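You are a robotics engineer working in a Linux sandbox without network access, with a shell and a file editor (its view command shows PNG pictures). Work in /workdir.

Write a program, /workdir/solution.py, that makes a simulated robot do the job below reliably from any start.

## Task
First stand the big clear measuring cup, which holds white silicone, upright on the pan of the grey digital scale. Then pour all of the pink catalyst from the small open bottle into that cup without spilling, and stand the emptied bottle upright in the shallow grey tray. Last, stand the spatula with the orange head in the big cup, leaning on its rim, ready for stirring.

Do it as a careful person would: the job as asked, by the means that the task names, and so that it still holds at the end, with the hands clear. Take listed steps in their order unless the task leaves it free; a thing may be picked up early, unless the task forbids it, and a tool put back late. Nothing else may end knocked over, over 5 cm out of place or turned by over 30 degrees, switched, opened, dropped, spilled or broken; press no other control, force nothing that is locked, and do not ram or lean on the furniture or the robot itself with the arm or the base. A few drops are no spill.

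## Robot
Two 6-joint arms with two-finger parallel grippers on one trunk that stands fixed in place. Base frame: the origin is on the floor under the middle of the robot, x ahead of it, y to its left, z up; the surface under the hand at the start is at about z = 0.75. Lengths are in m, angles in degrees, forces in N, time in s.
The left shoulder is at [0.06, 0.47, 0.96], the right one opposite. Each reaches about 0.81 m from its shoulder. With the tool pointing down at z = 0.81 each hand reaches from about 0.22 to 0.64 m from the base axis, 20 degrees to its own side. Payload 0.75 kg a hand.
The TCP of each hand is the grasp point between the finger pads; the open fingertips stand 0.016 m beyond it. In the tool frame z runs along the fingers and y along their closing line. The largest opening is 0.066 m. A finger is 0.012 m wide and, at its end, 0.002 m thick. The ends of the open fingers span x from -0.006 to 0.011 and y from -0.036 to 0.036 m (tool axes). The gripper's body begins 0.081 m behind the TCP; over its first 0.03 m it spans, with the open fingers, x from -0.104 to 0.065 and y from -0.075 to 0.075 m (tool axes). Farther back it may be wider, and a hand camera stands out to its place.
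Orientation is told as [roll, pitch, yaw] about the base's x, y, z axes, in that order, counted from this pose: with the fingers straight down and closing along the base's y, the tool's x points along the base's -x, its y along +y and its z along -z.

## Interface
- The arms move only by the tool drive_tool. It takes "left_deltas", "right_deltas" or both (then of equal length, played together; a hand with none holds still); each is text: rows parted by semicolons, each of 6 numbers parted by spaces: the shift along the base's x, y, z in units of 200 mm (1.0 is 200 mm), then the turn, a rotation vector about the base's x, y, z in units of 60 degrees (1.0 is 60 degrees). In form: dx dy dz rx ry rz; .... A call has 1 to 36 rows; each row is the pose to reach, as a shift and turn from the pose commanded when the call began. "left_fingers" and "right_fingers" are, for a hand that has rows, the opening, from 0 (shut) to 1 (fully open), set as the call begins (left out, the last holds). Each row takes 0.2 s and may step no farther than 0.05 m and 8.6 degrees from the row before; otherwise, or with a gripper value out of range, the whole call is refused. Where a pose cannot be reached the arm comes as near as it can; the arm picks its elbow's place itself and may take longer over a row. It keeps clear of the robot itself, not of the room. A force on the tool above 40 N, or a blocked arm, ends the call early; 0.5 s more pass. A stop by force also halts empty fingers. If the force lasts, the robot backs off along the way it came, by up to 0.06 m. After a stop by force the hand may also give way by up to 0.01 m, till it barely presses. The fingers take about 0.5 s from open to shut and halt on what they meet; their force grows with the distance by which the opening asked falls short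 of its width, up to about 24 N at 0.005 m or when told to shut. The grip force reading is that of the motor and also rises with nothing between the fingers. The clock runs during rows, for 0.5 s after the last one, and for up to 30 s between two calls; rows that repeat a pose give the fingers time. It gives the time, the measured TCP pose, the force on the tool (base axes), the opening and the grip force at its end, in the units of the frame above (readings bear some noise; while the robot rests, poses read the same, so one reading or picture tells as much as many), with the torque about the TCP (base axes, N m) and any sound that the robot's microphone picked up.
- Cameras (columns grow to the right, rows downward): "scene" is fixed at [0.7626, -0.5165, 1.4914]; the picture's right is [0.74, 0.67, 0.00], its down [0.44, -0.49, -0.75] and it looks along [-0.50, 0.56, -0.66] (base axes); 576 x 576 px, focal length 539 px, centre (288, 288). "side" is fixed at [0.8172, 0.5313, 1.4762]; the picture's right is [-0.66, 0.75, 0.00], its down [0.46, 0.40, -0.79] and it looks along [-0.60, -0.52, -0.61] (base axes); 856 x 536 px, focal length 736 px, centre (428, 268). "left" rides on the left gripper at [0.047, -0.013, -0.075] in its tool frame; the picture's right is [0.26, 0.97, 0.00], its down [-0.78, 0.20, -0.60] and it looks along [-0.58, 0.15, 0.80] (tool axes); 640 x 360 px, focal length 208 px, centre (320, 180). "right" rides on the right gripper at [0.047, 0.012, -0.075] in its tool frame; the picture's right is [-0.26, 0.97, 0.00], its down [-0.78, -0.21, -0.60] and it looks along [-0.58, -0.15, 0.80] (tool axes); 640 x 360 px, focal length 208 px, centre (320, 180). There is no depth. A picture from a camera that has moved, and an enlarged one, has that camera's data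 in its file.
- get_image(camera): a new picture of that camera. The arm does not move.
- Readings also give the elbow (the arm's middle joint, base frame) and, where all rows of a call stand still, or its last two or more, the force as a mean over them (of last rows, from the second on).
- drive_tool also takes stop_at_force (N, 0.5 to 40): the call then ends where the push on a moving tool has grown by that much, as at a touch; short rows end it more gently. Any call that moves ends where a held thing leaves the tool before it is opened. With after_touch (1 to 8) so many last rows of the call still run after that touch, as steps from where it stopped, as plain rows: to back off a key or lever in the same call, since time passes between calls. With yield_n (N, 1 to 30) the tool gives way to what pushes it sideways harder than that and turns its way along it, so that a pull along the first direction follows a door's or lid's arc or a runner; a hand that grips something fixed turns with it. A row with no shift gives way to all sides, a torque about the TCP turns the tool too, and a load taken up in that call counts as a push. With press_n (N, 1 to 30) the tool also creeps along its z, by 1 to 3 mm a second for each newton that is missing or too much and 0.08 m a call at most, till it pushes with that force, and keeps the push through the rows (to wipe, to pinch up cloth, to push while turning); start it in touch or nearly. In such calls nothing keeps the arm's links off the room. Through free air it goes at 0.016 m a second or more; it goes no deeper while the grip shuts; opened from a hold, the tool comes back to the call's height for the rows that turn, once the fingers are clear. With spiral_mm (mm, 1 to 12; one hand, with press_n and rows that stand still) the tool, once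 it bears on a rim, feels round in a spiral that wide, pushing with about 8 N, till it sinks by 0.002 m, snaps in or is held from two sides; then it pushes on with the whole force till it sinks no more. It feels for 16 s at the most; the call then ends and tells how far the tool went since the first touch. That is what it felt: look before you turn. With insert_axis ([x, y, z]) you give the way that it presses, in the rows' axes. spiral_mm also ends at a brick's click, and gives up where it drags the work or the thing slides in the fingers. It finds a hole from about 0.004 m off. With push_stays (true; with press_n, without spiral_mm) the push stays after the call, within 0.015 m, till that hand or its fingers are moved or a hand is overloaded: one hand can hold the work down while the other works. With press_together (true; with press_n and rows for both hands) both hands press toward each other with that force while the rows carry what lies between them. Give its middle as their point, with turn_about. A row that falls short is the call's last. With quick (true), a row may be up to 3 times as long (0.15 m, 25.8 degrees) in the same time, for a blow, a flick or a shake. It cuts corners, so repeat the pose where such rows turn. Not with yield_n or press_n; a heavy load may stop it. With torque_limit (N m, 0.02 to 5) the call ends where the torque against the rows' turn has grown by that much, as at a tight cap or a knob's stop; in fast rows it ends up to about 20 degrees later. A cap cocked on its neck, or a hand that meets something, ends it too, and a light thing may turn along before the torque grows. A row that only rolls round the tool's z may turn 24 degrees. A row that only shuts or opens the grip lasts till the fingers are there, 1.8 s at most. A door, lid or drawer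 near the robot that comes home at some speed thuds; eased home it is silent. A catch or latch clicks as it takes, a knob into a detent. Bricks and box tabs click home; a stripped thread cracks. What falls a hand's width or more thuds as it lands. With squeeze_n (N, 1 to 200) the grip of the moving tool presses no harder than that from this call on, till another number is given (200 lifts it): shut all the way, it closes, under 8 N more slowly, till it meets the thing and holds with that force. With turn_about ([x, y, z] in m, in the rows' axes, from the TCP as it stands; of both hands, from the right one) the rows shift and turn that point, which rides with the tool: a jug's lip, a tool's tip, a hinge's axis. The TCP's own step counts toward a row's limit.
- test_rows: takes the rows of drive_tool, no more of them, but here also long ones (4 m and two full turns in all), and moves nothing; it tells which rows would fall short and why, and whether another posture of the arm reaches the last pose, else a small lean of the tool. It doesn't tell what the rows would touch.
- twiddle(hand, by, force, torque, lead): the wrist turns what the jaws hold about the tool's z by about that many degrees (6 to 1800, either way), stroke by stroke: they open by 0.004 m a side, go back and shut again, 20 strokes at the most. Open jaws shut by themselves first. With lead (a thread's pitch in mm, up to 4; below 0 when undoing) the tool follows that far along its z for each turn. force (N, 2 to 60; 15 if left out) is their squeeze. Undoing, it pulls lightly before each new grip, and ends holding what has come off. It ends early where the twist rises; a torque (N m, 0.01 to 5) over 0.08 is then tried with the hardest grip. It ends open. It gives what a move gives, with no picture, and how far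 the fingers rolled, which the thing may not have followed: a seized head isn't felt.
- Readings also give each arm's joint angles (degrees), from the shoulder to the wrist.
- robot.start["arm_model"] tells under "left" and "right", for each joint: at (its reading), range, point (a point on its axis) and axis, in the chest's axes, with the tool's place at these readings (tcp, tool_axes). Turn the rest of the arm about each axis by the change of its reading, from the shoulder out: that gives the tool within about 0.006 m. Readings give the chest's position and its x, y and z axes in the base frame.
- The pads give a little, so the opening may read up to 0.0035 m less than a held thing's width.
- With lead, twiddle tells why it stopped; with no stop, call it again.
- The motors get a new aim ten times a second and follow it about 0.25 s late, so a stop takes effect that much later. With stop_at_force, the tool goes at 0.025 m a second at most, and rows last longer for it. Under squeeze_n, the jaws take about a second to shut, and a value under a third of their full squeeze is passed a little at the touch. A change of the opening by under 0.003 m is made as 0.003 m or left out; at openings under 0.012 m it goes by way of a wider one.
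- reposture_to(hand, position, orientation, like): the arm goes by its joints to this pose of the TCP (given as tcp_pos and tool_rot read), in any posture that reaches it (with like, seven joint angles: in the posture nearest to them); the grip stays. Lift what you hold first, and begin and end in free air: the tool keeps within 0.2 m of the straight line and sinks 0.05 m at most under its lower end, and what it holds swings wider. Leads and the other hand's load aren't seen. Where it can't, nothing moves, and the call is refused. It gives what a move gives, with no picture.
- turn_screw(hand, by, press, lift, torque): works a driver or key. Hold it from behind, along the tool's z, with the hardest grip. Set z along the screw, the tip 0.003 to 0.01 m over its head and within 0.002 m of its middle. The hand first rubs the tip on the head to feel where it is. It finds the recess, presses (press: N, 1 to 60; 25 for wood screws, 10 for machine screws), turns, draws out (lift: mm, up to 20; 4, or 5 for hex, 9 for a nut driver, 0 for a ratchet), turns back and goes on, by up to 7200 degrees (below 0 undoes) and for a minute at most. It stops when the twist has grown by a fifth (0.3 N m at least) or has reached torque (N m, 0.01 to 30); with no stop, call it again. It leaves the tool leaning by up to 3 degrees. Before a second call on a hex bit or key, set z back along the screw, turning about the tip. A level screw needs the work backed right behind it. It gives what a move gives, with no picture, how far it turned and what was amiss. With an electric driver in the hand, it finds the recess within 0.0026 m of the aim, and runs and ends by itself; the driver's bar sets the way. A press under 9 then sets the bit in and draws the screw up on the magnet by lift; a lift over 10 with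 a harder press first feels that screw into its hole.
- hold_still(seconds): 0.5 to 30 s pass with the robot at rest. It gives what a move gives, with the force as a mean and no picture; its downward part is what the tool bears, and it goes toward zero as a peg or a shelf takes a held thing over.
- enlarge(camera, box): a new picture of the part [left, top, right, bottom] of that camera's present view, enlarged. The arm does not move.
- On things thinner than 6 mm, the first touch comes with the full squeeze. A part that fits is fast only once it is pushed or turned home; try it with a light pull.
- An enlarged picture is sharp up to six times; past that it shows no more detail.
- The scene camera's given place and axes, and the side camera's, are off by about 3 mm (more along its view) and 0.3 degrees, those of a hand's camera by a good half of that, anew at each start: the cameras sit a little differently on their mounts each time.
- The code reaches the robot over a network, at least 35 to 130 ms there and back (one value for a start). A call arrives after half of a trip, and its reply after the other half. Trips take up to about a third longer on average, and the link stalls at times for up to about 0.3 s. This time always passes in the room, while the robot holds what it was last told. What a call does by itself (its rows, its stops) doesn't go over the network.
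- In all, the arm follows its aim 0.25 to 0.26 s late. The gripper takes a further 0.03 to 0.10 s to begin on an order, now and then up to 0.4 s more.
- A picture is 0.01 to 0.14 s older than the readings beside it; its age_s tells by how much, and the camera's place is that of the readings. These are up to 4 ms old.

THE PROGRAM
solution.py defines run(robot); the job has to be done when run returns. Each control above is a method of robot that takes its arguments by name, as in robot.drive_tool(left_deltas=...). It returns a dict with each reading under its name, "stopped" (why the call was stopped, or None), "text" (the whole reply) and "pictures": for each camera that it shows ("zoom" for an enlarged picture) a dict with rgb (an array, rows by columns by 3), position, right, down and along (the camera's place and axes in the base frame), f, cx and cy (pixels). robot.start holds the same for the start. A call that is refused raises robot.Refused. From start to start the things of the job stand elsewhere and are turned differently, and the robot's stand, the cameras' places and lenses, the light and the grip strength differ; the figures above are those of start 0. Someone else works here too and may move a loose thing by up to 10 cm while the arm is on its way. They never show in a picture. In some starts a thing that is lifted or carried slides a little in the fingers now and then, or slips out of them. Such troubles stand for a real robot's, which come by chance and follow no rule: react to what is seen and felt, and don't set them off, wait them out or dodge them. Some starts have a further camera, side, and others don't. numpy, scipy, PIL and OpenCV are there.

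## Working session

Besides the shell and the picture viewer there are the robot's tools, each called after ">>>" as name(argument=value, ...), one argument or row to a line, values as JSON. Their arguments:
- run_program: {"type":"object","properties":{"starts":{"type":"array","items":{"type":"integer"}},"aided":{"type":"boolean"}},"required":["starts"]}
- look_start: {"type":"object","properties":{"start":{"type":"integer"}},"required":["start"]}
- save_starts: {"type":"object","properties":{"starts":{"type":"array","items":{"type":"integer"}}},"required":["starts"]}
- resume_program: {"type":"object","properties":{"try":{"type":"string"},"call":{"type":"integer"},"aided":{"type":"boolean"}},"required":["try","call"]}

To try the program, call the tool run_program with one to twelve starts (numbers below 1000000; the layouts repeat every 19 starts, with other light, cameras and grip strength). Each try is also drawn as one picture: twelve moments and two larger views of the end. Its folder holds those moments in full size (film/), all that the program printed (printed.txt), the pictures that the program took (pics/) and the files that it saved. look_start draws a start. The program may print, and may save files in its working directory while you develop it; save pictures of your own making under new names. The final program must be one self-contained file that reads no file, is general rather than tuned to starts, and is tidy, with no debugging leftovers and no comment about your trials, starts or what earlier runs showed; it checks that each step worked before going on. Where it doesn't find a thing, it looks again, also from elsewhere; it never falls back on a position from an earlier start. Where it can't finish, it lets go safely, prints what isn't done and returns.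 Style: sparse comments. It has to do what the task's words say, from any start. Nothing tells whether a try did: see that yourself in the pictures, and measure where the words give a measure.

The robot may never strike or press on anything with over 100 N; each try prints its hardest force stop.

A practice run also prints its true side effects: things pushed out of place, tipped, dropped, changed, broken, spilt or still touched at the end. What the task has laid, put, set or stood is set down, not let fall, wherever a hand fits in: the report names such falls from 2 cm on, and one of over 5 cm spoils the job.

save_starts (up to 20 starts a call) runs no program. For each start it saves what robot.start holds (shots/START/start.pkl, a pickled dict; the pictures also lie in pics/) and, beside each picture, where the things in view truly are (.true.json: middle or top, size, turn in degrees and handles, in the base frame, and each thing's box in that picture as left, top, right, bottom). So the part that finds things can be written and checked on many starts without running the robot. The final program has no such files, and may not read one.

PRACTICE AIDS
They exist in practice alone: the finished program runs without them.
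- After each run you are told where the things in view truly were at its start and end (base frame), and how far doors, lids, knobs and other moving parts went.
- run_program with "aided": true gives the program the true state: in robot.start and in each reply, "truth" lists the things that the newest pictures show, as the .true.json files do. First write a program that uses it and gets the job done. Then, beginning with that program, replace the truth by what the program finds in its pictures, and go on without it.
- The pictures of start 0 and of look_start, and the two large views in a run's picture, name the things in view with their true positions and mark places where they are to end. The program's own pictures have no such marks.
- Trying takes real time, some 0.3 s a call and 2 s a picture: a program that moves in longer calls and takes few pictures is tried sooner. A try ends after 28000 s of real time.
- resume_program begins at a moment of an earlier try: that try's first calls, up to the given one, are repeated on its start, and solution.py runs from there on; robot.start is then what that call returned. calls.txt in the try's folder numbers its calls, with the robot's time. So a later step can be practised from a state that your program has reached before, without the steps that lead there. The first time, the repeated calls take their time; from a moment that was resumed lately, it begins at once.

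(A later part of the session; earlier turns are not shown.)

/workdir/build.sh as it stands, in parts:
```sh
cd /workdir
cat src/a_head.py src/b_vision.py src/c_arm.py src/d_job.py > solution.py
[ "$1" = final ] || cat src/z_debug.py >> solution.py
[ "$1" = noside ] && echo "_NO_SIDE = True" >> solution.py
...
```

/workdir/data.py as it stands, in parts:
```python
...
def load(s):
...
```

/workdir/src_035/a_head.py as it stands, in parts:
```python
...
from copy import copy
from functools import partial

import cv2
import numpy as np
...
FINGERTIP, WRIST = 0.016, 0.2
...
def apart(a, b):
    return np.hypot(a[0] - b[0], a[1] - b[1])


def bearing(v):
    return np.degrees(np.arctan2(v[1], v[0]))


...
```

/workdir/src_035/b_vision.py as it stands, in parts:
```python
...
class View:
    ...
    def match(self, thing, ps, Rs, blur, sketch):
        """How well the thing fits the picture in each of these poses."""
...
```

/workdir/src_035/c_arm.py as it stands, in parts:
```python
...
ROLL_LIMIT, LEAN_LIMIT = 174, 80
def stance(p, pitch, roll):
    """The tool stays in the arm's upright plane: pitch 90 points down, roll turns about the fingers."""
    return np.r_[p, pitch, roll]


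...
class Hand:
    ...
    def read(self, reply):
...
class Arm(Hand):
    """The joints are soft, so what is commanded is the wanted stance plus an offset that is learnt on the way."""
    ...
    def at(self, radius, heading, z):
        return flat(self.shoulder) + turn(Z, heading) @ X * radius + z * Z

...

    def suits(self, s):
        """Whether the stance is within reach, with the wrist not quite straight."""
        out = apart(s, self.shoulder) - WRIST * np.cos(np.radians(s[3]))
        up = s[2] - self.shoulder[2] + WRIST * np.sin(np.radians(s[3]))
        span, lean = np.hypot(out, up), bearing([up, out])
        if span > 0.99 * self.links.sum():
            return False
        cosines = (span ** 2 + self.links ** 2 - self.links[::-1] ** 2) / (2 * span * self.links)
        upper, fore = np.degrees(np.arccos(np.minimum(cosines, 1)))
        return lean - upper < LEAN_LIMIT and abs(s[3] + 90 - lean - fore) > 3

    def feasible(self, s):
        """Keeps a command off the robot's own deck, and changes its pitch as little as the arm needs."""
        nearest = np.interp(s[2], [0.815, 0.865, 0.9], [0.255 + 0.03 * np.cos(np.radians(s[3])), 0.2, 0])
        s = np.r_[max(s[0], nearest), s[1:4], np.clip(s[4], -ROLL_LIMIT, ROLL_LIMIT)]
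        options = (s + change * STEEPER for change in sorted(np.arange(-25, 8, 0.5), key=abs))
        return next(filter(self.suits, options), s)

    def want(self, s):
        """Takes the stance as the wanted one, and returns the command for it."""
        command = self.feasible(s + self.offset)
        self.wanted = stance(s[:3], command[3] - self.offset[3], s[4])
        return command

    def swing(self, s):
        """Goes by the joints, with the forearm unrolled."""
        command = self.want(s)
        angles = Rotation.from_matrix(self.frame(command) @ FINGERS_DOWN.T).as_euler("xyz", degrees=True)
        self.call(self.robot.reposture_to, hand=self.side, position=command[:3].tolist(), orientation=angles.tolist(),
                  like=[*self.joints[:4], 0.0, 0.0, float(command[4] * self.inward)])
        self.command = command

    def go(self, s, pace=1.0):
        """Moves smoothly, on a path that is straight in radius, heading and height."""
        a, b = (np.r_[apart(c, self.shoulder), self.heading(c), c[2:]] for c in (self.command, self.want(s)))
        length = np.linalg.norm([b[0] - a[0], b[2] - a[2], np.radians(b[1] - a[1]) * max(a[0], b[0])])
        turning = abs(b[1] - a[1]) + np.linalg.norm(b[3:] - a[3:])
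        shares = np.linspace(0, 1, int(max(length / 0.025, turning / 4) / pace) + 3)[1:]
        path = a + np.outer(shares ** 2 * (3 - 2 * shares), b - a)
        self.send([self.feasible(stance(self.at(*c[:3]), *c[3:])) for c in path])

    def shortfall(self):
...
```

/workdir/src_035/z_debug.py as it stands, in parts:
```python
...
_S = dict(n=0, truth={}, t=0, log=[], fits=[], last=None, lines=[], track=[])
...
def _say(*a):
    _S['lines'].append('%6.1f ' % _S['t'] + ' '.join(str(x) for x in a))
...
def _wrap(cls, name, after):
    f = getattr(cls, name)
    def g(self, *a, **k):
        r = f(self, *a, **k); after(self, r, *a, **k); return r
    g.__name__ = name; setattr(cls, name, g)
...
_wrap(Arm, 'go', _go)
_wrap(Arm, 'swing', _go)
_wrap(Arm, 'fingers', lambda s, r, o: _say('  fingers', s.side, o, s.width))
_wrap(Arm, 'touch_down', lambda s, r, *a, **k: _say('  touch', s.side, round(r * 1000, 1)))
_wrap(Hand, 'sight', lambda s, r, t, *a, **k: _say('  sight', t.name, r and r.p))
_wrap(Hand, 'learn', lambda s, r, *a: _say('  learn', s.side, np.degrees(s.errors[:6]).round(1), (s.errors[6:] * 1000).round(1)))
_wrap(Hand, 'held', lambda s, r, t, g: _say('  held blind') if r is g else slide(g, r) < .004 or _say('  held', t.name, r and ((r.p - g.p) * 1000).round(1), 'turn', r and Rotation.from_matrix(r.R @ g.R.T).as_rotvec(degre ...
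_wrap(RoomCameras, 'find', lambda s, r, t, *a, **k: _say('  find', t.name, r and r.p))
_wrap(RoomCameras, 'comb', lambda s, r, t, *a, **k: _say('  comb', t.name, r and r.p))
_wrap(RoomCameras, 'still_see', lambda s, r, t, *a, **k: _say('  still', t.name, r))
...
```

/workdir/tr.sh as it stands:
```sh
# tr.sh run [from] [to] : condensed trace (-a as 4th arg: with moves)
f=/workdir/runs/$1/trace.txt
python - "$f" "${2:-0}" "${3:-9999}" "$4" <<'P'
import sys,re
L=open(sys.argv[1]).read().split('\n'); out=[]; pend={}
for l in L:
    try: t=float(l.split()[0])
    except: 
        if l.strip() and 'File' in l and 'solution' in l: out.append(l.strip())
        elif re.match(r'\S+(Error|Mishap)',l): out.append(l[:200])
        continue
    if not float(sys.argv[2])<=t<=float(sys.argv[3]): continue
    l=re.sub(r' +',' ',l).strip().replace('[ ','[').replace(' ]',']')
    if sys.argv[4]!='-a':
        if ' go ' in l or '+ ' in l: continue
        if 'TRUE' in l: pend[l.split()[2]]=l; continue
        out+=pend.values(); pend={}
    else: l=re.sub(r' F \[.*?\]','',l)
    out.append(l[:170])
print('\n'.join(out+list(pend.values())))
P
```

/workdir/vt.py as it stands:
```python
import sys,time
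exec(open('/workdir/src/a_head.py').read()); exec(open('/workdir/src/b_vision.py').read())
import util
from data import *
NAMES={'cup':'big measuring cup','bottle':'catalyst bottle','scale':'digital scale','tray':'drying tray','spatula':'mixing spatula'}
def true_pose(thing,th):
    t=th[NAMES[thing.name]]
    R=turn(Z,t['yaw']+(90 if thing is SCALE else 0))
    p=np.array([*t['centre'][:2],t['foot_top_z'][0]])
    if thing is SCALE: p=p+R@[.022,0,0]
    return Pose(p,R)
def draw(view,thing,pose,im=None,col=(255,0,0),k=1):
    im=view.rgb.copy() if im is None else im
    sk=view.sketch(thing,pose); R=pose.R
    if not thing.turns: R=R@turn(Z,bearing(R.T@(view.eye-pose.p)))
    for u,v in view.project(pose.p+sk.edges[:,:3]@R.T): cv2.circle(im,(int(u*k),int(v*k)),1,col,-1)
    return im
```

```bash
cd /workdir && for r in 60 79; do echo == $r; sh tr.sh 036_start$r 195 240 | head -24; done; echo == 76; sh tr.sh 036_start76 222 262 | head -30; echo == 80; sh tr.sh 036_start80 205 250 | head -30
```

```text
== 60
195.1 fingers right 1 0.0655
199.1 fit 42 right empty bottle 0.85 seen 0.97 [0.297 -0.145 0.752] up [1.1 -0.1] yaw -0
199.1 sight empty bottle [0.298 -0.145 0.752]
205.2 still tray True
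205.2 DONE stand_bottle_in_tray
207.4 fingers right 0.6 0.0398
207.4 find spatula [0.356 -0.345 0.75]
212.5 fit 46 right spatula 1.93 seen 1.00 [0.363 -0.354 0.749] up [-0.2 1.2] yaw 65
212.5 learn right [0.2 -0.2 0.1 1.3 -1.3 -0.8] [-2.9 0.7 2.1 1.1 -1. -0.7]
212.5 fit 46 right spatula 1.93 seen 1.00 [0.358 -0.345 0.75] up [0.1 0.] yaw 65
212.5 sight spatula [0.358 -0.345 0.75]
215.5 fit 47 right spatula 0.06 seen 1.00 [0.351 -0.345 0.749] up [0.1 0.] yaw 65
215.5 sight spatula None
215.5 MISHAP the spatula is not where it was
222.4 fingers right 0.6 0.0398
222.4 find spatula [0.283 -0.383 0.75]
227.5 fit 50 right spatula 1.93 seen 1.00 [0.286 -0.383 0.75] up [-0. 0.1] yaw 65
227.5 learn right [0.2 -0.3 0.1 1.4 -1.2 -0.8] [-3.3 1.1 2.1 1.2 -0.9 -0.5]
227.5 fit 50 right spatula 1.93 seen 1.00 [0.285 -0.383 0.75] up [0. 0.1] yaw 65
227.5 sight spatula [0.285 -0.383 0.75]
231.6 fit 51 right spatula 1.90 seen 1.00 [0.287 -0.382 0.751] up [0.1 0.1] yaw 65
231.6 sight spatula [0.287 -0.382 0.751]
== 79
197.1 fit 42 right empty bottle 0.76 seen 0.99 [0.303 -0.141 0.752] up [0.4 0.6] yaw -0
197.1 sight empty bottle [0.304 -0.14 0.752]
203.0 still tray True
203.0 DONE stand_bottle_in_tray
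205.1 fingers right 0.6 0.0397
205.1 find spatula [0.364 -0.351 0.75]
210.0 fit 46 right spatula 1.90 seen 1.00 [0.361 -0.354 0.749] up [0.2 0.9] yaw 65
210.0 learn right [-0.6 -0.1 0.3 1.2 -1.8 -1.5] [-1.6 -1.5 2.6 0.6 -1.2 -2.2]
210.0 fit 46 right spatula 1.90 seen 1.00 [0.363 -0.351 0.749] up [0.1 0.2] yaw 65
210.0 sight spatula [0.363 -0.351 0.749]
212.9 fit 47 right spatula 0.84 seen 0.95 [0.404 -0.362 0.75] up [-0.4 0.4] yaw 64
212.9 sight spatula None
212.9 MISHAP the spatula is not where it was
220.8 fingers right 0.6 0.0397
220.8 find spatula [0.422 -0.368 0.75]
226.1 fit 50 right spatula 1.91 seen 1.00 [0.421 -0.367 0.749] up [0.1 0.2] yaw 76
226.1 learn right [-0.6 -0.1 0.3 1.1 -1.7 -1.4] [-1.6 -1.6 2.6 0.6 -1.2 -2.3]
226.1 fit 50 right spatula 1.91 seen 1.00 [0.421 -0.368 0.75] up [0.1 0.2] yaw 76
226.1 sight spatula [0.421 -0.368 0.75]
229.0 fit 51 right spatula 1.87 seen 1.00 [0.422 -0.367 0.75] up [0. 0.2] yaw 76
229.0 sight spatula [0.422 -0.367 0.75]
239.4 touch right 2.4
239.4 fit 52 right spatula 1.83 seen 1.00 [0.424 -0.367 0.749] up [0. 0.1] yaw 76
239.4 sight spatula [0.424 -0.367 0.749]
== 76
223.2 fingers right 0.6 0.0396
223.2 find spatula [0.357 -0.273 0.75]
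229.3 fit 51 right spatula 1.94 seen 1.00 [0.368 -0.277 0.746] up [-1.2 0.6] yaw 172
229.3 learn right [0.8 -0.2 0.5 -1.7 -0.5 -0.9] [-3.4 1.7 1.8 0.7 1.8 -0.3]
229.3 fit 51 right spatula 1.94 seen 1.00 [0.359 -0.272 0.749] up [-0.1 -0.1] yaw 173
229.3 sight spatula [0.359 -0.272 0.749]
232.5 fit 52 right spatula 1.94 seen 1.00 [0.36 -0.272 0.749] up [-0.1 0.] yaw 172
232.5 sight spatula [0.36 -0.272 0.749]
242.6 touch right 2.9
242.6 fit 53 right spatula 2.02 seen 0.75 [0.398 -0.27 0.742] up [-0.2 -0.1] yaw 172
242.6 sight spatula [0.398 -0.27 0.742]
242.6 MISHAP the spatula is not between the fingers
251.9 fingers right 0.6 0.0396
251.9 find spatula [0.409 -0.272 0.75]
257.9 fit 56 right spatula 1.94 seen 1.00 [0.41 -0.271 0.749] up [-0.1 0.] yaw 173
257.9 learn right [0.9 -0.3 0.4 -1.7 -0.3 -1.2] [-3.5 1.3 1.8 0.6 1.7 -0.2]
257.9 fit 56 right spatula 1.94 seen 1.00 [0.409 -0.271 0.75] up [-0.1 0.] yaw 173
257.9 sight spatula [0.409 -0.271 0.75]
260.7 fit 57 right spatula 1.93 seen 1.00 [0.409 -0.271 0.75] up [-0.1 0.] yaw 173
260.7 sight spatula [0.409 -0.271 0.75]
== 80
207.1 fit 47 right spatula 1.86 seen 1.00 [0.501 -0.266 0.748] up [-0.3 0.1] yaw -162
207.1 learn right [-0.4 -0.1 0.1 2. -1.6 3.2] [-3.5 0.5 2. -0.4 -2.4 -0.4]
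207.1 fit 47 right spatula 1.86 seen 1.00 [0.498 -0.265 0.75] up [0.1 -0.] yaw -162
207.1 sight spatula [0.498 -0.265 0.75]
211.9 fit 48 right spatula 1.86 seen 1.00 [0.501 -0.262 0.754] up [0.3 0.1] yaw -161
211.9 sight spatula [0.501 -0.262 0.754]
227.9 touch right -1.3
227.9 fit 49 right spatula 1.70 seen 0.96 [0.462 -0.257 0.762] up [0.3 0.2] yaw -161
227.9 sight spatula [0.462 -0.257 0.762]
227.9 MISHAP the spatula is not between the fingers
237.8 fingers right 0.6 0.04
237.8 find spatula [0.43 -0.267 0.75]
244.0 fit 52 right spatula 1.88 seen 1.00 [0.435 -0.267 0.753] up [0.1 0.1] yaw -161
244.0 learn right [-0.4 -0.2 0.3 2. -1.6 3.1] [-4.2 0.5 1.9 -0.7 -2.5 0.4]
244.0 fit 52 right spatula 1.89 seen 1.00 [0.433 -0.267 0.752] up [0.1 0.1] yaw -161
244.0 sight spatula [0.433 -0.267 0.752]
245.7 fit 53 right spatula 1.86 seen 1.00 [0.434 -0.265 0.754] up [0.1 0.] yaw -161
245.7 sight spatula [0.434 -0.265 0.754]
```

```bash
cd /workdir && grep "!!" runs/036_start76/trace.txt | cut -c1-700; ls runs/036_start76; sed -n 68,73p runs/036_start76/calls.txt | cut -c1-900; cat t_rows.py; python - <<'P'
import pickle
s=pickle.load(open('shots/0/start.pkl','rb'))
print(s['arm_model']['right'])
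P
```

```text
  83.2   !! drive_tool None {'right hand out of reach, approached as far as the arm can': "row 5 (row 5: the arm can't take that pose from this posture; short by 0.02 m and 0.0 degrees)"}
  95.2   !! drive_tool None {'right hand out of reach, approached as far as the arm can': "row 5 (row 5: the arm can't take that pose from this posture; short by 0.021 m and 1.0 degrees)"}
calls.txt
film
film.png
fits.pkl
pics
printed.txt
solution.py
trace.txt
track.pkl
68 76.7 s enlarge
69 78.6 s drive_tool
70 81.4 s reposture_to
71 83.2 s drive_tool
72 84.8 s drive_tool
73 87.0 s reposture_to
from vt import *
import pickle
exec(open("src/c_arm.py").read())
np.set_printoptions(suppress=True,precision=3,linewidth=200)
class R: start=pickle.load(open('shots/0/start.pkl','rb'))
a=Arm(R,'right'); rng=np.random.default_rng(0); bad=0; uns=0; worst=(0,0); N=1500
def rnd():
    while 1:
        s=stance(a.at(rng.uniform(.22,.78),rng.uniform(0,65),rng.uniform(.77,1.13)),rng.choice([rng.uniform(0,45),90]),rng.uniform(-170,170))
        if a.suits(a.feasible(s)): return s
def send(cs):
    global bad,uns,worst
    cs=[a.command]+cs
    d=max(np.linalg.norm(p[:3]-q[:3]) for p,q in zip(cs,cs[1:])); t=max(np.degrees(Rotation.from_matrix(a.frame(p)@a.frame(q).T).magnitude()) for p,q in zip(cs,cs[1:]))
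    worst=(max(worst[0],d),max(worst[1],t))
    if d>.05 or t>8.6:
        bad+=1
        if bad<6: print(cs[0],cs[-1],round(d,3),round(t,1))
    uns+=not all(map(a.suits,cs))
a.send=send; a.offset=np.zeros(5)
for k in range(N):
    s=rnd(); a.command=a.feasible(s); e=rnd()
    if k%2: e=s+(e-s)*rng.uniform(0,.3)
    a.go(e)
print(bad,uns,worst)
for r in (.55,.58,.6,.62,.65,.68): print(r,[a.feasible(stance(a.at(r,10,z),90,0))[3] for z in (.766,.82,.9,.94)])
{'at': [60.49, 19.69, 0.0, 52.01, 0.02, 109.05, 60.35], 'range': [[-175.0, 175.0], [-104.0, 70.0], [0.0, 0.0], [2.0, 178.0], [-175.0, 175.0], [-105.0, 126.0], [-175.0, 175.0]], 'point': [[0.06, -0.47, -0.0481], [0.06, -0.47, 0.0], [0.06, -0.47, 0.0], [0.1374, -0.3332, 0.2624], [0.2309, -0.168, 0.3252], [0.2777, -0.0853, 0.3566], [0.277, -0.0865, 0.2519]], 'axis': [[0.0, 0.0, 1.0], [-0.8703, 0.4925, 0.0], [0.0, 0.0, 0.0], [-0.8703, 0.4925, 0.0], [0.4676, 0.8263, 0.314], [-0.8704, 0.4924, 0.0003], [-0.0067, -0.0112, -0.9999]], 'slides': [False, False, False, False, False, False, False], 'tcp': [0.2764, -0.0876, 0.1569], 'tool_axes': [[-1.0, -0.0018, 0.0059], [-0.0019, 0.9999, -0.0112], [-0.0059, -0.0112, -0.9999]]}
```

```bash
cd /workdir && grep -H "out of reach\|blocked" runs/0[2-3]*/trace.txt | cut -c1-260
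```

```text
runs/030_start60/trace.txt: 302.1   !! drive_tool stopped in row 5 (right hand): the arm was blocked; the commanded pose is now the measured one {}
runs/030_start60/trace.txt: 302.1 MISHAP stopped in row 5 (right hand): the arm was blocked; the commanded pose is now the measured one
runs/030_start69/trace.txt: 259.0   !! drive_tool None {'right hand out of reach, approached as far as the arm can': 'row 6 (row 6: the arm is stretched; short by 0.005 m and 0.0 degrees)'}
runs/030_start69/trace.txt: 262.0   !! drive_tool None {'right hand out of reach, approached as far as the arm can': 'row 1 (row 1: joint 2 at its end (1 is at the shoulder); short by 0.006 m and 1.0 degrees)'}
runs/030_start69/trace.txt: 263.4   !! drive_tool None {'right hand out of reach, approached as far as the arm can': 'row 4 (row 4: joint 2 at its end (1 is at the shoulder); short by 0.005 m and 0.0 degrees)'}
runs/030_start69/trace.txt: 264.4   !! drive_tool None {'right hand out of reach, approached as far as the arm can': 'row 2 (row 2: joint 2 at its end (1 is at the shoulder); short by 0.004 m and 0.0 degrees)'}
runs/035_start60/trace.txt: 315.9   !! drive_tool stopped in row 4 (right hand): the arm was blocked; the commanded pose is now the measured one {}
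runs/035_start60/trace.txt: 315.9 MISHAP stopped in row 4 (right hand): the arm was blocked; the commanded pose is now the measured one
runs/036_start76/trace.txt:  83.2   !! drive_tool None {'right hand out of reach, approached as far as the arm can': "row 5 (row 5: the arm can't take that pose from this posture; short by 0.02 m and 0.0 degrees)"}
runs/036_start76/trace.txt:  95.2   !! drive_tool None {'right hand out of reach, approached as far as the arm can': "row 5 (row 5: the arm can't take that pose from this posture; short by 0.021 m and 1.0 degrees)"}
```

```bash
cd /workdir && cat > t_wrist.py <<'P'
from vt import *
import pickle
exec(open("src/c_arm.py").read())
np.set_printoptions(suppress=True,precision=3,linewidth=200)
class R: start=pickle.load(open('shots/0/start.pkl','rb'))
a=Arm(R,'right'); print(a.links)
def q(s):
    out = apart(s, a.shoulder) - WRIST * np.cos(np.radians(s[3]))
    up = s[2] - a.shoulder[2] + WRIST * np.sin(np.radians(s[3]))
    span, lean = np.hypot(out, up), bearing([up, out])
    c = (span ** 2 + a.links ** 2 - a.links[::-1] ** 2) / (2 * span * a.links)
    u, f = np.degrees(np.arccos(np.minimum(c, 1)))
    return np.round([lean-u,u+f,s[3]+90-lean-f],1)
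def send(cs):
    for c in cs: print(c,q(c))
a.send=send
a.command=stance([.37,-.254,1.063],36,0); print(q(a.command)); a.offset=np.array([-.002,-.001,.008,-1,1])
a.go(stance([.369,-.254,.835],36,0))
P
python t_wrist.py
```

```text
[0.306 0.3  ]
[-14.  118.7  21.3]
[ 0.37  -0.254  1.057 35.972  0.028] [-13.7 119.7  19.9]
[ 0.37  -0.254  1.04  35.896  0.104] [-12.7 122.3  16.2]
[ 0.369 -0.254  1.015 35.784  0.216] [-10.6 125.9  10.5]
[ 0.369 -0.254  0.986 35.648  0.352] [ -7.3 129.8   3.1]
[ 0.368 -0.254  0.953 35.5    0.5  ] [ -2.5 133.4  -5.4]
[ 0.368 -0.255  0.92  35.352  0.648] [  3.6 136.2 -14.4]
[ 0.368 -0.255  0.891 35.216  0.784] [ 10.2 138.  -23.1]
[ 0.367 -0.255  0.866 35.104  0.896] [ 16.4 138.9 -30.2]
[ 0.367 -0.255  0.849 35.028  0.972] [ 20.8 139.2 -35. ]
[ 0.367 -0.255  0.843 35.     1.   ] [ 22.5 139.3 -36.7]
```

```bash
cd /workdir && cat > t_cross.py <<'P'
import re,sys,glob
for f in sorted(glob.glob('runs/%s*/trace.txt'%sys.argv[1])):
    last={}; out=[]
    for l in open(f):
        m=re.match(r'\s*([\d.]+)\s+go (\w) \[(.*?)\].* w ([\d.]+) q \[(.*?)\]',l)
        if not m: continue
        q=[int(x) for x in m[5].split()]; s=[float(x) for x in m[3].split()]
        if m[2] in last and (last[m[2]][0][5]>0)!=(q[5]>0):
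            p=last[m[2]]; out.append('%s t%s w%.3f z%.2f>%.2f p%.0f>%.0f q5 %d>%d'%(m[2],m[1],float(m[4]),p[1][2],s[2],p[1][3],s[3],p[0][5],q[5]))
        last[m[2]]=(q,s)
    print(f,len(out))
    if len(sys.argv)>2: print('\n'.join(out))
P
python t_cross.py 036; python t_cross.py 036_start79 v; python t_cross.py 036_start81 v
```

```text
runs/036_start60/trace.txt 10
runs/036_start76/trace.txt 12
runs/036_start77/trace.txt 12
runs/036_start78/trace.txt 14
runs/036_start79/trace.txt 12
runs/036_start80/trace.txt 12
runs/036_start81/trace.txt 12
runs/036_start82/trace.txt 12
runs/036_start79/trace.txt 12
r t73.0 w0.066 z1.06>0.95 p25>25 q5 5>-26
r t77.8 w0.066 z0.95>1.06 p25>25 q5 -26>3
r t79.2 w0.066 z1.06>1.06 p25>5 q5 3>-30
r t87.9 w0.066 z1.06>1.06 p5>36 q5 -31>20
r t90.5 w0.066 z1.06>0.83 p36>36 q5 20>-22
r t106.9 w0.041 z0.83>1.00 p36>36 q5 -8>16
r t112.6 w0.041 z1.00>1.01 p36>16 q5 16>-12
r t173.2 w0.041 z1.01>0.99 p16>36 q5 -14>7
r t177.0 w0.041 z0.99>0.85 p36>41 q5 7>-16
r t200.9 w0.066 z0.91>1.06 p36>36 q5 -17>25
r t268.8 w0.014 z1.13>1.10 p15>5 q5 4>-19
r t294.6 w0.066 z0.96>1.04 p22>22 q5 -11>4
runs/036_start81/trace.txt 12
r t70.7 w0.066 z1.06>0.95 p25>25 q5 4>-23
r t74.3 w0.066 z0.95>1.06 p25>25 q5 -23>3
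r t75.8 w0.066 z1.06>1.06 p25>5 q5 3>-18
r t84.1 w0.066 z1.06>1.06 p5>36 q5 -20>21
r t86.9 w0.066 z1.06>0.83 p36>36 q5 21>-18
r t104.8 w0.041 z0.83>1.00 p36>36 q5 -3>21
r t144.1 w0.040 z0.98>0.98 p13>10 q5 4>-4
r t161.7 w0.040 z1.01>1.01 p5>12 q5 -5>7
r t179.6 w0.040 z1.00>0.86 p39>39 q5 17>-9
r t203.9 w0.066 z0.91>1.06 p39>39 q5 -9>26
r t255.7 w0.013 z1.13>1.10 p15>5 q5 4>-3
r t269.3 w0.013 z1.01>0.96 p14>21 q5 -3>8
```

```bash
cd /workdir && cp -r src src_036 && python - <<'P'
p='src/c_arm.py'
s=open(p).read()
def rep(old,new):
    global s
    assert s.count(old)==1, old
    s=s.replace(old,new)
rep('''    def suits(self, s):
        """Whether the stance is within reach, with the wrist not quite straight."""
''','''    def posture(self, s):
        """The share of its reach that the arm needs for a stance, the upper arm's lean and the wrist's bend."""
''')
rep('''        if span > 0.99 * self.links.sum():
            return False
''','')
rep('''        return lean - upper < LEAN_LIMIT and abs(s[3] + 90 - lean - fore) > 3
''','''        return span / self.links.sum(), lean - upper, s[3] + 90 - lean - fore

    def suits(self, s):
        stretch, lean, bend = self.posture(s)
        return stretch < 0.99 and lean < LEAN_LIMIT and abs(bend) > 3

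    def bent_down(self, s):
        return self.posture(s)[2] > 0
''')
rep('''    def swing(self, s):
        """Goes by the joints, with the forearm unrolled."""
        command = self.want(s)
''','''    def send_by_joints(self, command):
''')
rep('''        self.command = command

    def go(self, s, pace=1.0):
''','''        self.command = command

    def swing(self, s):
        self.send_by_joints(self.want(s))

    def go(self, s, pace=1.0):
''')
rep('''        self.send([self.feasible(stance(self.at(*c[:3]), *c[3:])) for c in path])
''','''        commands = [self.feasible(stance(self.at(*c[:3]), *c[3:])) for c in path]
        for bent_down, part in groupby(commands, self.bent_down):
            # Rows can stall where the wrist passes through straight.
            if bent_down != self.bent_down(self.command):
                self.send_by_joints(next(part))
            self.send(list(part))
''')
open(p,'w').write(s)
p='src/a_head.py'
s=open(p).read()
rep("from functools import partial\n","from functools import partial\nfrom itertools import groupby\n")
open(p,'w').write(s)
p='src/z_debug.py'
s=open(p).read()
rep("_wrap(Arm, 'swing', _go)\n","""_wrap(Arm, 'swing', _go)
def _joints(self, c, f=Arm.send_by_joints):
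    t, c0, p0 = _S['t'], self.command, self.p
    f(self, c)
    if np.abs(c - c0)[:3].max() < .05 and np.abs(c - c0)[3:].max() < 12:
        _say('          cross', self.side[0], 'dt %.1f' % (_S['t'] - t), 'dc', ((c - c0) * [1000, 1000, 1000, 1, 1]).round(0), 'dp', ((self.p - p0) * 1000).round(0), 'w', self.width, 'q', np.round(self.joints).astype(int))
Arm.send_by_joints = _joints
""")
open(p,'w').write(s)
P
sh build.sh; sed -n '/def posture/,/def shortfall/p' src/c_arm.py
```

```text
1178 solution.py
    def posture(self, s):
        """The share of its reach that the arm needs for a stance, the upper arm's lean and the wrist's bend."""
        out = apart(s, self.shoulder) - WRIST * np.cos(np.radians(s[3]))
        up = s[2] - self.shoulder[2] + WRIST * np.sin(np.radians(s[3]))
        span, lean = np.hypot(out, up), bearing([up, out])
        cosines = (span ** 2 + self.links ** 2 - self.links[::-1] ** 2) / (2 * span * self.links)
        upper, fore = np.degrees(np.arccos(np.minimum(cosines, 1)))
        return span / self.links.sum(), lean - upper, s[3] + 90 - lean - fore

    def suits(self, s):
        stretch, lean, bend = self.posture(s)
        return stretch < 0.99 and lean < LEAN_LIMIT and abs(bend) > 3

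    def bent_down(self, s):
        return self.posture(s)[2] > 0

    def feasible(self, s):
        """Keeps a command off the robot's own deck, and changes its pitch as little as the arm needs."""
        nearest = np.interp(s[2], [0.815, 0.865, 0.9], [0.255 + 0.03 * np.cos(np.radians(s[3])), 0.2, 0])
        s = np.r_[max(s[0], nearest), s[1:4], np.clip(s[4], -ROLL_LIMIT, ROLL_LIMIT)]
        options = (s + change * STEEPER for change in sorted(np.arange(-25, 8, 0.5), key=abs))
        return next(filter(self.suits, options), s)

    def want(self, s):
        """Takes the stance as the wanted one, and returns the command for it."""
        command = self.feasible(s + self.offset)
        self.wanted = stance(s[:3], command[3] - self.offset[3], s[4])
        return command

    def send_by_joints(self, command):
        angles = Rotation.from_matrix(self.frame(command) @ FINGERS_DOWN.T).as_euler("xyz", degrees=True)
        self.call(self.robot.reposture_to, hand=self.side, position=command[:3].tolist(), orientation=angles.tolist(),
                  like=[*self.joints[:4], 0.0, 0.0, float(command[4] * self.inward)])
        self.command = command

    def swing(self, s):
        self.send_by_joints(self.want(s))

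    def go(self, s, pace=1.0):
        """Moves smoothly, on a path that is straight in radius, heading and height."""
        a, b = (np.r_[apart(c, self.shoulder), self.heading(c), c[2:]] for c in (self.command, self.want(s)))
        length = np.linalg.norm([b[0] - a[0], b[2] - a[2], np.radians(b[1] - a[1]) * max(a[0], b[0])])
        turning = abs(b[1] - a[1]) + np.linalg.norm(b[3:] - a[3:])
        shares = np.linspace(0, 1, int(max(length / 0.025, turning / 4) / pace) + 3)[1:]
        path = a + np.outer(shares ** 2 * (3 - 2 * shares), b - a)
        commands = [self.feasible(stance(self.at(*c[:3]), *c[3:])) for c in path]
        for bent_down, part in groupby(commands, self.bent_down):
            # Rows can stall where the wrist passes through straight.
            if bent_down != self.bent_down(self.command):
                self.send_by_joints(next(part))
            self.send(list(part))

    def shortfall(self):
```

>>> run_program(
  starts=[76,81,83,84,85,86],
  aided=true,
)

```text
start 76: the program ran to its end; ended at 369 s after 294 calls; force stops 0; side effects: none; picture: runs/037_start76/film.png
truly, at the start (base frame, m): big measuring cup middle [0.358, 0.287, 0.811], turned -55.0 degrees; scale pan top [0.392, 0.1, 0.775], turned -88.0 degrees; catalyst bottle middle [0.46, -0.197, 0.804], turned -126.0 degrees; drying tray middle [0.29, -0.08, 0.761], turned -90.0 degrees; mixing spatula middle [0.366, -0.273, 0.754], turned 175.0 degrees; scale power key middle [0.301, 0.147, 0.772], slid to -0.0 (shut 0.0, open 0.002); scale tare key middle [0.301, 0.053, 0.772], slid to -0.0 (shut 0.0, open 0.002); digital scale middle [0.37, 0.1, 0.762], turned -90.0 degrees; silicone can cap middle [0.61, -0.236, 0.92], turned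 -82.0 degrees
truly, at the end (base frame, m): big measuring cup middle [0.393, 0.093, 0.836], turned -56.0 degrees; scale pan top [0.392, 0.1, 0.775], turned -88.0 degrees; catalyst bottle middle [0.302, -0.072, 0.808], turned -98.0 degrees; drying tray middle [0.291, -0.079, 0.761], turned -90.0 degrees; mixing spatula middle [0.416, 0.105, 0.875], turned -148.0 degrees; hot glue stick middle [0.28, -0.575, 0.755], turned -15.0 degrees; hot glue stick middle [0.27, -0.605, 0.755], turned -2.0 degrees; used stick with cured rubber on it middle [0.4, -0.6, 0.751], turned -78.0 degrees; silicone can cap middle [0.61, -0.236, 0.92], turned -82.0 degrees; small measuring cup middle [0.58, -0.425, 0.788], turned -70.0 degrees; scale power key middle [0.301, 0.147, 0.772], slid to -0.0 (shut 0.0, open 0.002); can of silicone middle [0.615, -0.268, 0.843], turned -82.0 degrees; glue gun trigger middle [0.31, -0.747, 0.766], turned to -0.0 degrees (shut 0.0, open 20.0)
truly, parts that move: scale power key slides from 0 (shut) to 2 (open) mm: -0 at the start, -0 to -0 on the way, -0 at the end; scale tare key slides from 0 (shut) to 2 (open) mm: -0 at the start, -0 to -0 on the way, -0 at the end; glue gun trigger turns from 0 (shut) to 20 (open) degrees: -0 at the start, -0 to -0 on the way, -0 at the end
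t 369.0 real 1080 pics 91 done 4 ['38.3 MISHAP stopped in row 10 (left hand): the held thing le', '140.5 empty bottle has slid in the fingers']

start 81: the program ran to its end; ended at 390 s after 310 calls; force stops 1, the hardest at 40 N; side effects: none; picture: runs/037_start81/film.png
truly, at the start (base frame, m): big measuring cup middle [0.517, 0.29, 0.811], turned -73.0 degrees; scale pan top [0.492, 0.1, 0.775], turned -88.0 degrees; catalyst bottle middle [0.593, -0.148, 0.804], turned 75.0 degrees; drying tray middle [0.363, -0.112, 0.761], turned -45.0 degrees; mixing spatula middle [0.492, -0.263, 0.754], turned -170.0 degrees; scale power key middle [0.401, 0.147, 0.772], slid to -0.0 (shut 0.0, open 0.002); scale tare key middle [0.401, 0.053, 0.772], slid to -0.0 (shut 0.0, open 0.002); digital scale middle [0.47, 0.1, 0.762], turned -90.0 degrees
truly, at the end (base frame, m): big measuring cup middle [0.512, 0.101, 0.836], turned -85.0 degrees; scale pan top [0.492, 0.1, 0.775], turned -88.0 degrees; catalyst bottle middle [0.366, -0.107, 0.808], turned 100.0 degrees; drying tray middle [0.365, -0.11, 0.761], turned -45.0 degrees; mixing spatula middle [0.537, 0.109, 0.875], turned -168.0 degrees; hot glue stick middle [0.38, -0.575, 0.755], turned -15.0 degrees; hot glue stick middle [0.37, -0.605, 0.755], turned -2.0 degrees; used stick with cured rubber on it middle [0.5, -0.6, 0.751], turned -78.0 degrees; scale power key middle [0.401, 0.147, 0.772], slid to -0.0 (shut 0.0, open 0.002)
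truly, parts that move: scale power key slides from 0 (shut) to 2 (open) mm: -0 at the start, -0 to -0 on the way, -0 at the end; scale tare key slides from 0 (shut) to 2 (open) mm: -0 at the start, -0 to -0 on the way, -0 at the end
t 388.7 real 1202 pics 87 done 4 ['251.5 MISHAP stopped in row 6 (right hand): the held thing l', '289.9 MISHAP stopped in row 6 (right hand): the held thing l', '383.9 MISHAP stopped (right hand): the force on the tool pas']

start 83: the program ran to its end; ended at 305 s after 237 calls; force stops 0; side effects: none; picture: runs/037_start83/film.png
truly, at the start (base frame, m): big measuring cup middle [0.404, 0.28, 0.811], turned -14.0 degrees; scale pan top [0.392, 0.1, 0.775], turned -88.0 degrees; catalyst bottle middle [0.495, -0.13, 0.804], turned -125.0 degrees; drying tray middle [0.335, -0.109, 0.761], turned -42.0 degrees; mixing spatula middle [0.433, -0.356, 0.754], turned -115.0 degrees; scale power key middle [0.301, 0.147, 0.772], slid to -0.0 (shut 0.0, open 0.002); scale tare key middle [0.301, 0.053, 0.772], slid to -0.0 (shut 0.0, open 0.002); digital scale middle [0.37, 0.1, 0.762], turned -90.0 degrees; silicone can cap middle [0.61, -0.236, 0.92], turned -82.0 degrees
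truly, at the end (base frame, m): big measuring cup middle [0.392, 0.097, 0.836], turned -19.0 degrees; scale pan top [0.392, 0.1, 0.775], turned -88.0 degrees; catalyst bottle middle [0.333, -0.105, 0.808], turned -111.0 degrees; drying tray middle [0.336, -0.106, 0.761], turned -41.0 degrees; mixing spatula middle [0.394, 0.123, 0.874], turned -91.0 degrees; hot glue stick middle [0.28, -0.575, 0.755], turned -15.0 degrees; hot glue stick middle [0.27, -0.605, 0.755], turned -2.0 degrees; used stick with cured rubber on it middle [0.4, -0.6, 0.751], turned -78.0 degrees; silicone can cap middle [0.61, -0.236, 0.92], turned -82.0 degrees; small measuring cup middle [0.58, -0.425, 0.788], turned -70.0 degrees; scale power key middle [0.301, 0.147, 0.772], slid to -0.0 (shut 0.0, open 0.002); can of silicone middle [0.615, -0.268, 0.843], turned -82.0 degrees; glue gun trigger middle [0.31, -0.747, 0.766], turned to -0.0 degrees (shut 0.0, open 20.0)
truly, parts that move: scale power key slides from 0 (shut) to 2 (open) mm: -0 at the start, -0 to -0 on the way, -0 at the end; scale tare key slides from 0 (shut) to 2 (open) mm: -0 at the start, -0 to -0 on the way, -0 at the end; glue gun trigger turns from 0 (shut) to 20 (open) degrees: -0 at the start, -0 to -0 on the way, -0 at the end
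t 304.3 real 932 pics 66 done 4 []

start 84: the program ran to its end; ended at 385 s after 338 calls; force stops 0; side effects: none; picture: runs/037_start84/film.png
truly, at the start (base frame, m): big measuring cup middle [0.486, 0.244, 0.811], turned 167.0 degrees; scale pan top [0.392, 0.05, 0.775], turned -88.0 degrees; catalyst bottle middle [0.544, -0.073, 0.804], turned -124.0 degrees; drying tray middle [0.409, -0.137, 0.761], turned 101.0 degrees; mixing spatula middle [0.281, -0.357, 0.754], turned -55.0 degrees; scale power key middle [0.301, 0.097, 0.772], slid to -0.0 (shut 0.0, open 0.002); scale tare key middle [0.301, 0.003, 0.772], slid to -0.0 (shut 0.0, open 0.002); digital scale middle [0.37, 0.05, 0.762], turned -90.0 degrees; silicone can cap middle [0.61, -0.286, 0.92], turned -82.0 degrees
truly, at the end (base frame, m): big measuring cup middle [0.488, 0.231, 0.811], turned -139.0 degrees; scale pan top [0.392, 0.05, 0.775], turned -88.0 degrees; catalyst bottle middle [0.544, -0.073, 0.804], turned -124.0 degrees; drying tray middle [0.409, -0.137, 0.761], turned 101.0 degrees; mixing spatula middle [0.281, -0.357, 0.754], turned -55.0 degrees; silicone can cap middle [0.61, -0.286, 0.92], turned -82.0 degrees; hot glue stick middle [0.28, -0.625, 0.755], turned -15.0 degrees; hot glue stick middle [0.27, -0.655, 0.755], turned -2.0 degrees; used stick with cured rubber on it middle [0.4, -0.65, 0.751], turned -78.0 degrees; small measuring cup middle [0.58, -0.475, 0.788], turned -70.0 degrees; can of silicone middle [0.615, -0.318, 0.843], turned -82.0 degrees; microfibre cloth middle [0.565, 0.568, 0.761], its own corners [[0.489, 0.651, 0.753], [0.485, 0.641, 0.759], [0.473, 0.635, 0.762], [0.495, 0.65, 0.77]], 27% lying open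; scale power key middle [0.301, 0.097, 0.772], slid to -0.0 (shut 0.0, open 0.002); notebook middle [0.315, 0.735, 0.756], turned 7.0 degrees
truly, parts that move: scale power key slides from 0 (shut) to 2 (open) mm: -0 at the start, -0 to -0 on the way, -0 at the end; scale tare key slides from 0 (shut) to 2 (open) mm: -0 at the start, -0 to -0 on the way, -0 at the end; dial turns from 0 (shut) to 355 (open) degrees: 0 at the start, 0 to 0 on the way, 0 at the end; desk lamp switch slides from 0 (shut) to 2 (open) mm: -0 at the start, -0 to -0 on the way, -0 at the end
Not done: stand cup on scale, pour catalyst into cup, stand bottle in tray, stand spatula in cup (the cup does not rest where it should)
t 384.9 real 965 pics 75 done 0 ['71.1 cup does not rest where it should', '164.3 cup does not rest where it should', '256.7 cup does not rest where it should', '348.5 cup does not rest where it should']

start 85: the program ran to its end; ended at 311 s after 248 calls; force stops 0; side effects: none; picture: runs/037_start85/film.png
truly, at the start (base frame, m): big measuring cup middle [0.302, 0.36, 0.811], turned -105.0 degrees; scale pan top [0.392, 0.15, 0.775], turned -88.0 degrees; catalyst bottle middle [0.506, 0.091, 0.804], turned 121.0 degrees; drying tray middle [0.365, -0.024, 0.761], turned -9.0 degrees; mixing spatula middle [0.353, -0.187, 0.754], turned -171.0 degrees; hot glue stick middle [0.28, -0.525, 0.755], turned -15.0 degrees; scale power key middle [0.301, 0.197, 0.772], slid to -0.0 (shut 0.0, open 0.002); hot glue stick middle [0.27, -0.555, 0.755], turned -2.0 degrees; used stick with cured rubber on it middle [0.4, -0.55, 0.751], turned -78.0 degrees; digital scale middle [0.37, 0.15, 0.762], turned -90.0 degrees; scale tare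 key middle [0.301, 0.103, 0.772], slid to -0.0 (shut 0.0, open 0.002)
truly, at the end (base frame, m): big measuring cup middle [0.392, 0.144, 0.836], turned -126.0 degrees; scale pan top [0.392, 0.15, 0.775], turned -88.0 degrees; catalyst bottle middle [0.365, -0.031, 0.808], turned 125.0 degrees; drying tray middle [0.366, -0.022, 0.761], turned -9.0 degrees; mixing spatula middle [0.412, 0.161, 0.874], turned -138.0 degrees; hot glue stick middle [0.28, -0.525, 0.755], turned -15.0 degrees; hot glue stick middle [0.27, -0.555, 0.755], turned -2.0 degrees; used stick with cured rubber on it middle [0.4, -0.55, 0.751], turned -78.0 degrees; scale power key middle [0.301, 0.197, 0.772], slid to -0.0 (shut 0.0, open 0.002); small measuring cup middle [0.58, -0.375, 0.788], turned -70.0 degrees; glue gun trigger middle [0.31, -0.697, 0.766], turned to -0.0 degrees (shut 0.0, open 20.0); cordless glue gun middle [0.303, -0.705, 0.766], turned -70.0 degrees; silicone can cap middle [0.61, -0.186, 0.92], turned -82.0 degrees; digital scale middle [0.37, 0.15, 0.762], turned -90.0 degrees; can of silicone middle [0.615, -0.218, 0.843], turned -82.0 degrees; scale tare key middle [0.301, 0.103, 0.772], slid to -0.0 (shut 0.0, open 0.002)
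truly, parts that move: scale power key slides from 0 (shut) to 2 (open) mm: -0 at the start, -0 to -0 on the way, -0 at the end; scale tare key slides from 0 (shut) to 2 (open) mm: -0 at the start, -0 to -0 on the way, -0 at the end; glue gun trigger turns from 0 (shut) to 20 (open) degrees: -0 at the start, -0 to -0 on the way, -0 at the end
t 310.8 real 969 pics 70 done 4 []

start 86: the program ran to its end; ended at 343 s after 260 calls; force stops 0; side effects: none; picture: runs/037_start86/film.png
truly, at the start (base frame, m): big measuring cup middle [0.322, 0.272, 0.811], turned 116.0 degrees; scale pan top [0.392, 0.1, 0.775], turned -88.0 degrees; catalyst bottle middle [0.425, -0.048, 0.804], turned 73.0 degrees; drying tray middle [0.373, -0.161, 0.761], turned -11.0 degrees; mixing spatula middle [0.445, -0.326, 0.754], turned -172.0 degrees; scale power key middle [0.301, 0.147, 0.772], slid to -0.0 (shut 0.0, open 0.002); scale tare key middle [0.301, 0.053, 0.772], slid to -0.0 (shut 0.0, open 0.002); digital scale middle [0.37, 0.1, 0.762], turned -90.0 degrees; silicone can cap middle [0.61, -0.236, 0.92], turned -82.0 degrees
truly, at the end (base frame, m): big measuring cup middle [0.393, 0.094, 0.836], turned 104.0 degrees; scale pan top [0.392, 0.1, 0.775], turned -88.0 degrees; catalyst bottle middle [0.376, -0.159, 0.808], turned 68.0 degrees; drying tray middle [0.375, -0.16, 0.761], turned -11.0 degrees; mixing spatula middle [0.417, 0.106, 0.875], turned -149.0 degrees; hot glue stick middle [0.28, -0.575, 0.755], turned -15.0 degrees; hot glue stick middle [0.27, -0.605, 0.755], turned -2.0 degrees; used stick with cured rubber on it middle [0.4, -0.6, 0.751], turned -78.0 degrees; silicone can cap middle [0.61, -0.236,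 0.92], turned -82.0 degrees; small measuring cup middle [0.58, -0.425, 0.788], turned -70.0 degrees; scale power key middle [0.301, 0.147, 0.772], slid to -0.0 (shut 0.0, open 0.002); can of silicone middle [0.615, -0.268, 0.843], turned -82.0 degrees; glue gun trigger middle [0.31, -0.747, 0.766], turned to -0.0 degrees (shut 0.0, open 20.0)
truly, parts that move: scale power key slides from 0 (shut) to 2 (open) mm: -0 at the start, -0 to -0 on the way, -0 at the end; scale tare key slides from 0 (shut) to 2 (open) mm: -0 at the start, -0 to -0 on the way, -0 at the end; glue gun trigger turns from 0 (shut) to 20 (open) degrees: -0 at the start, -0 to -0 on the way, -0 at the end; degasser door turns from 0 (shut) to 105 (open) degrees: 0 at the start, 0 to 0 on the way, 0 at the end
t 342.8 real 961 pics 83 done 4 []
```

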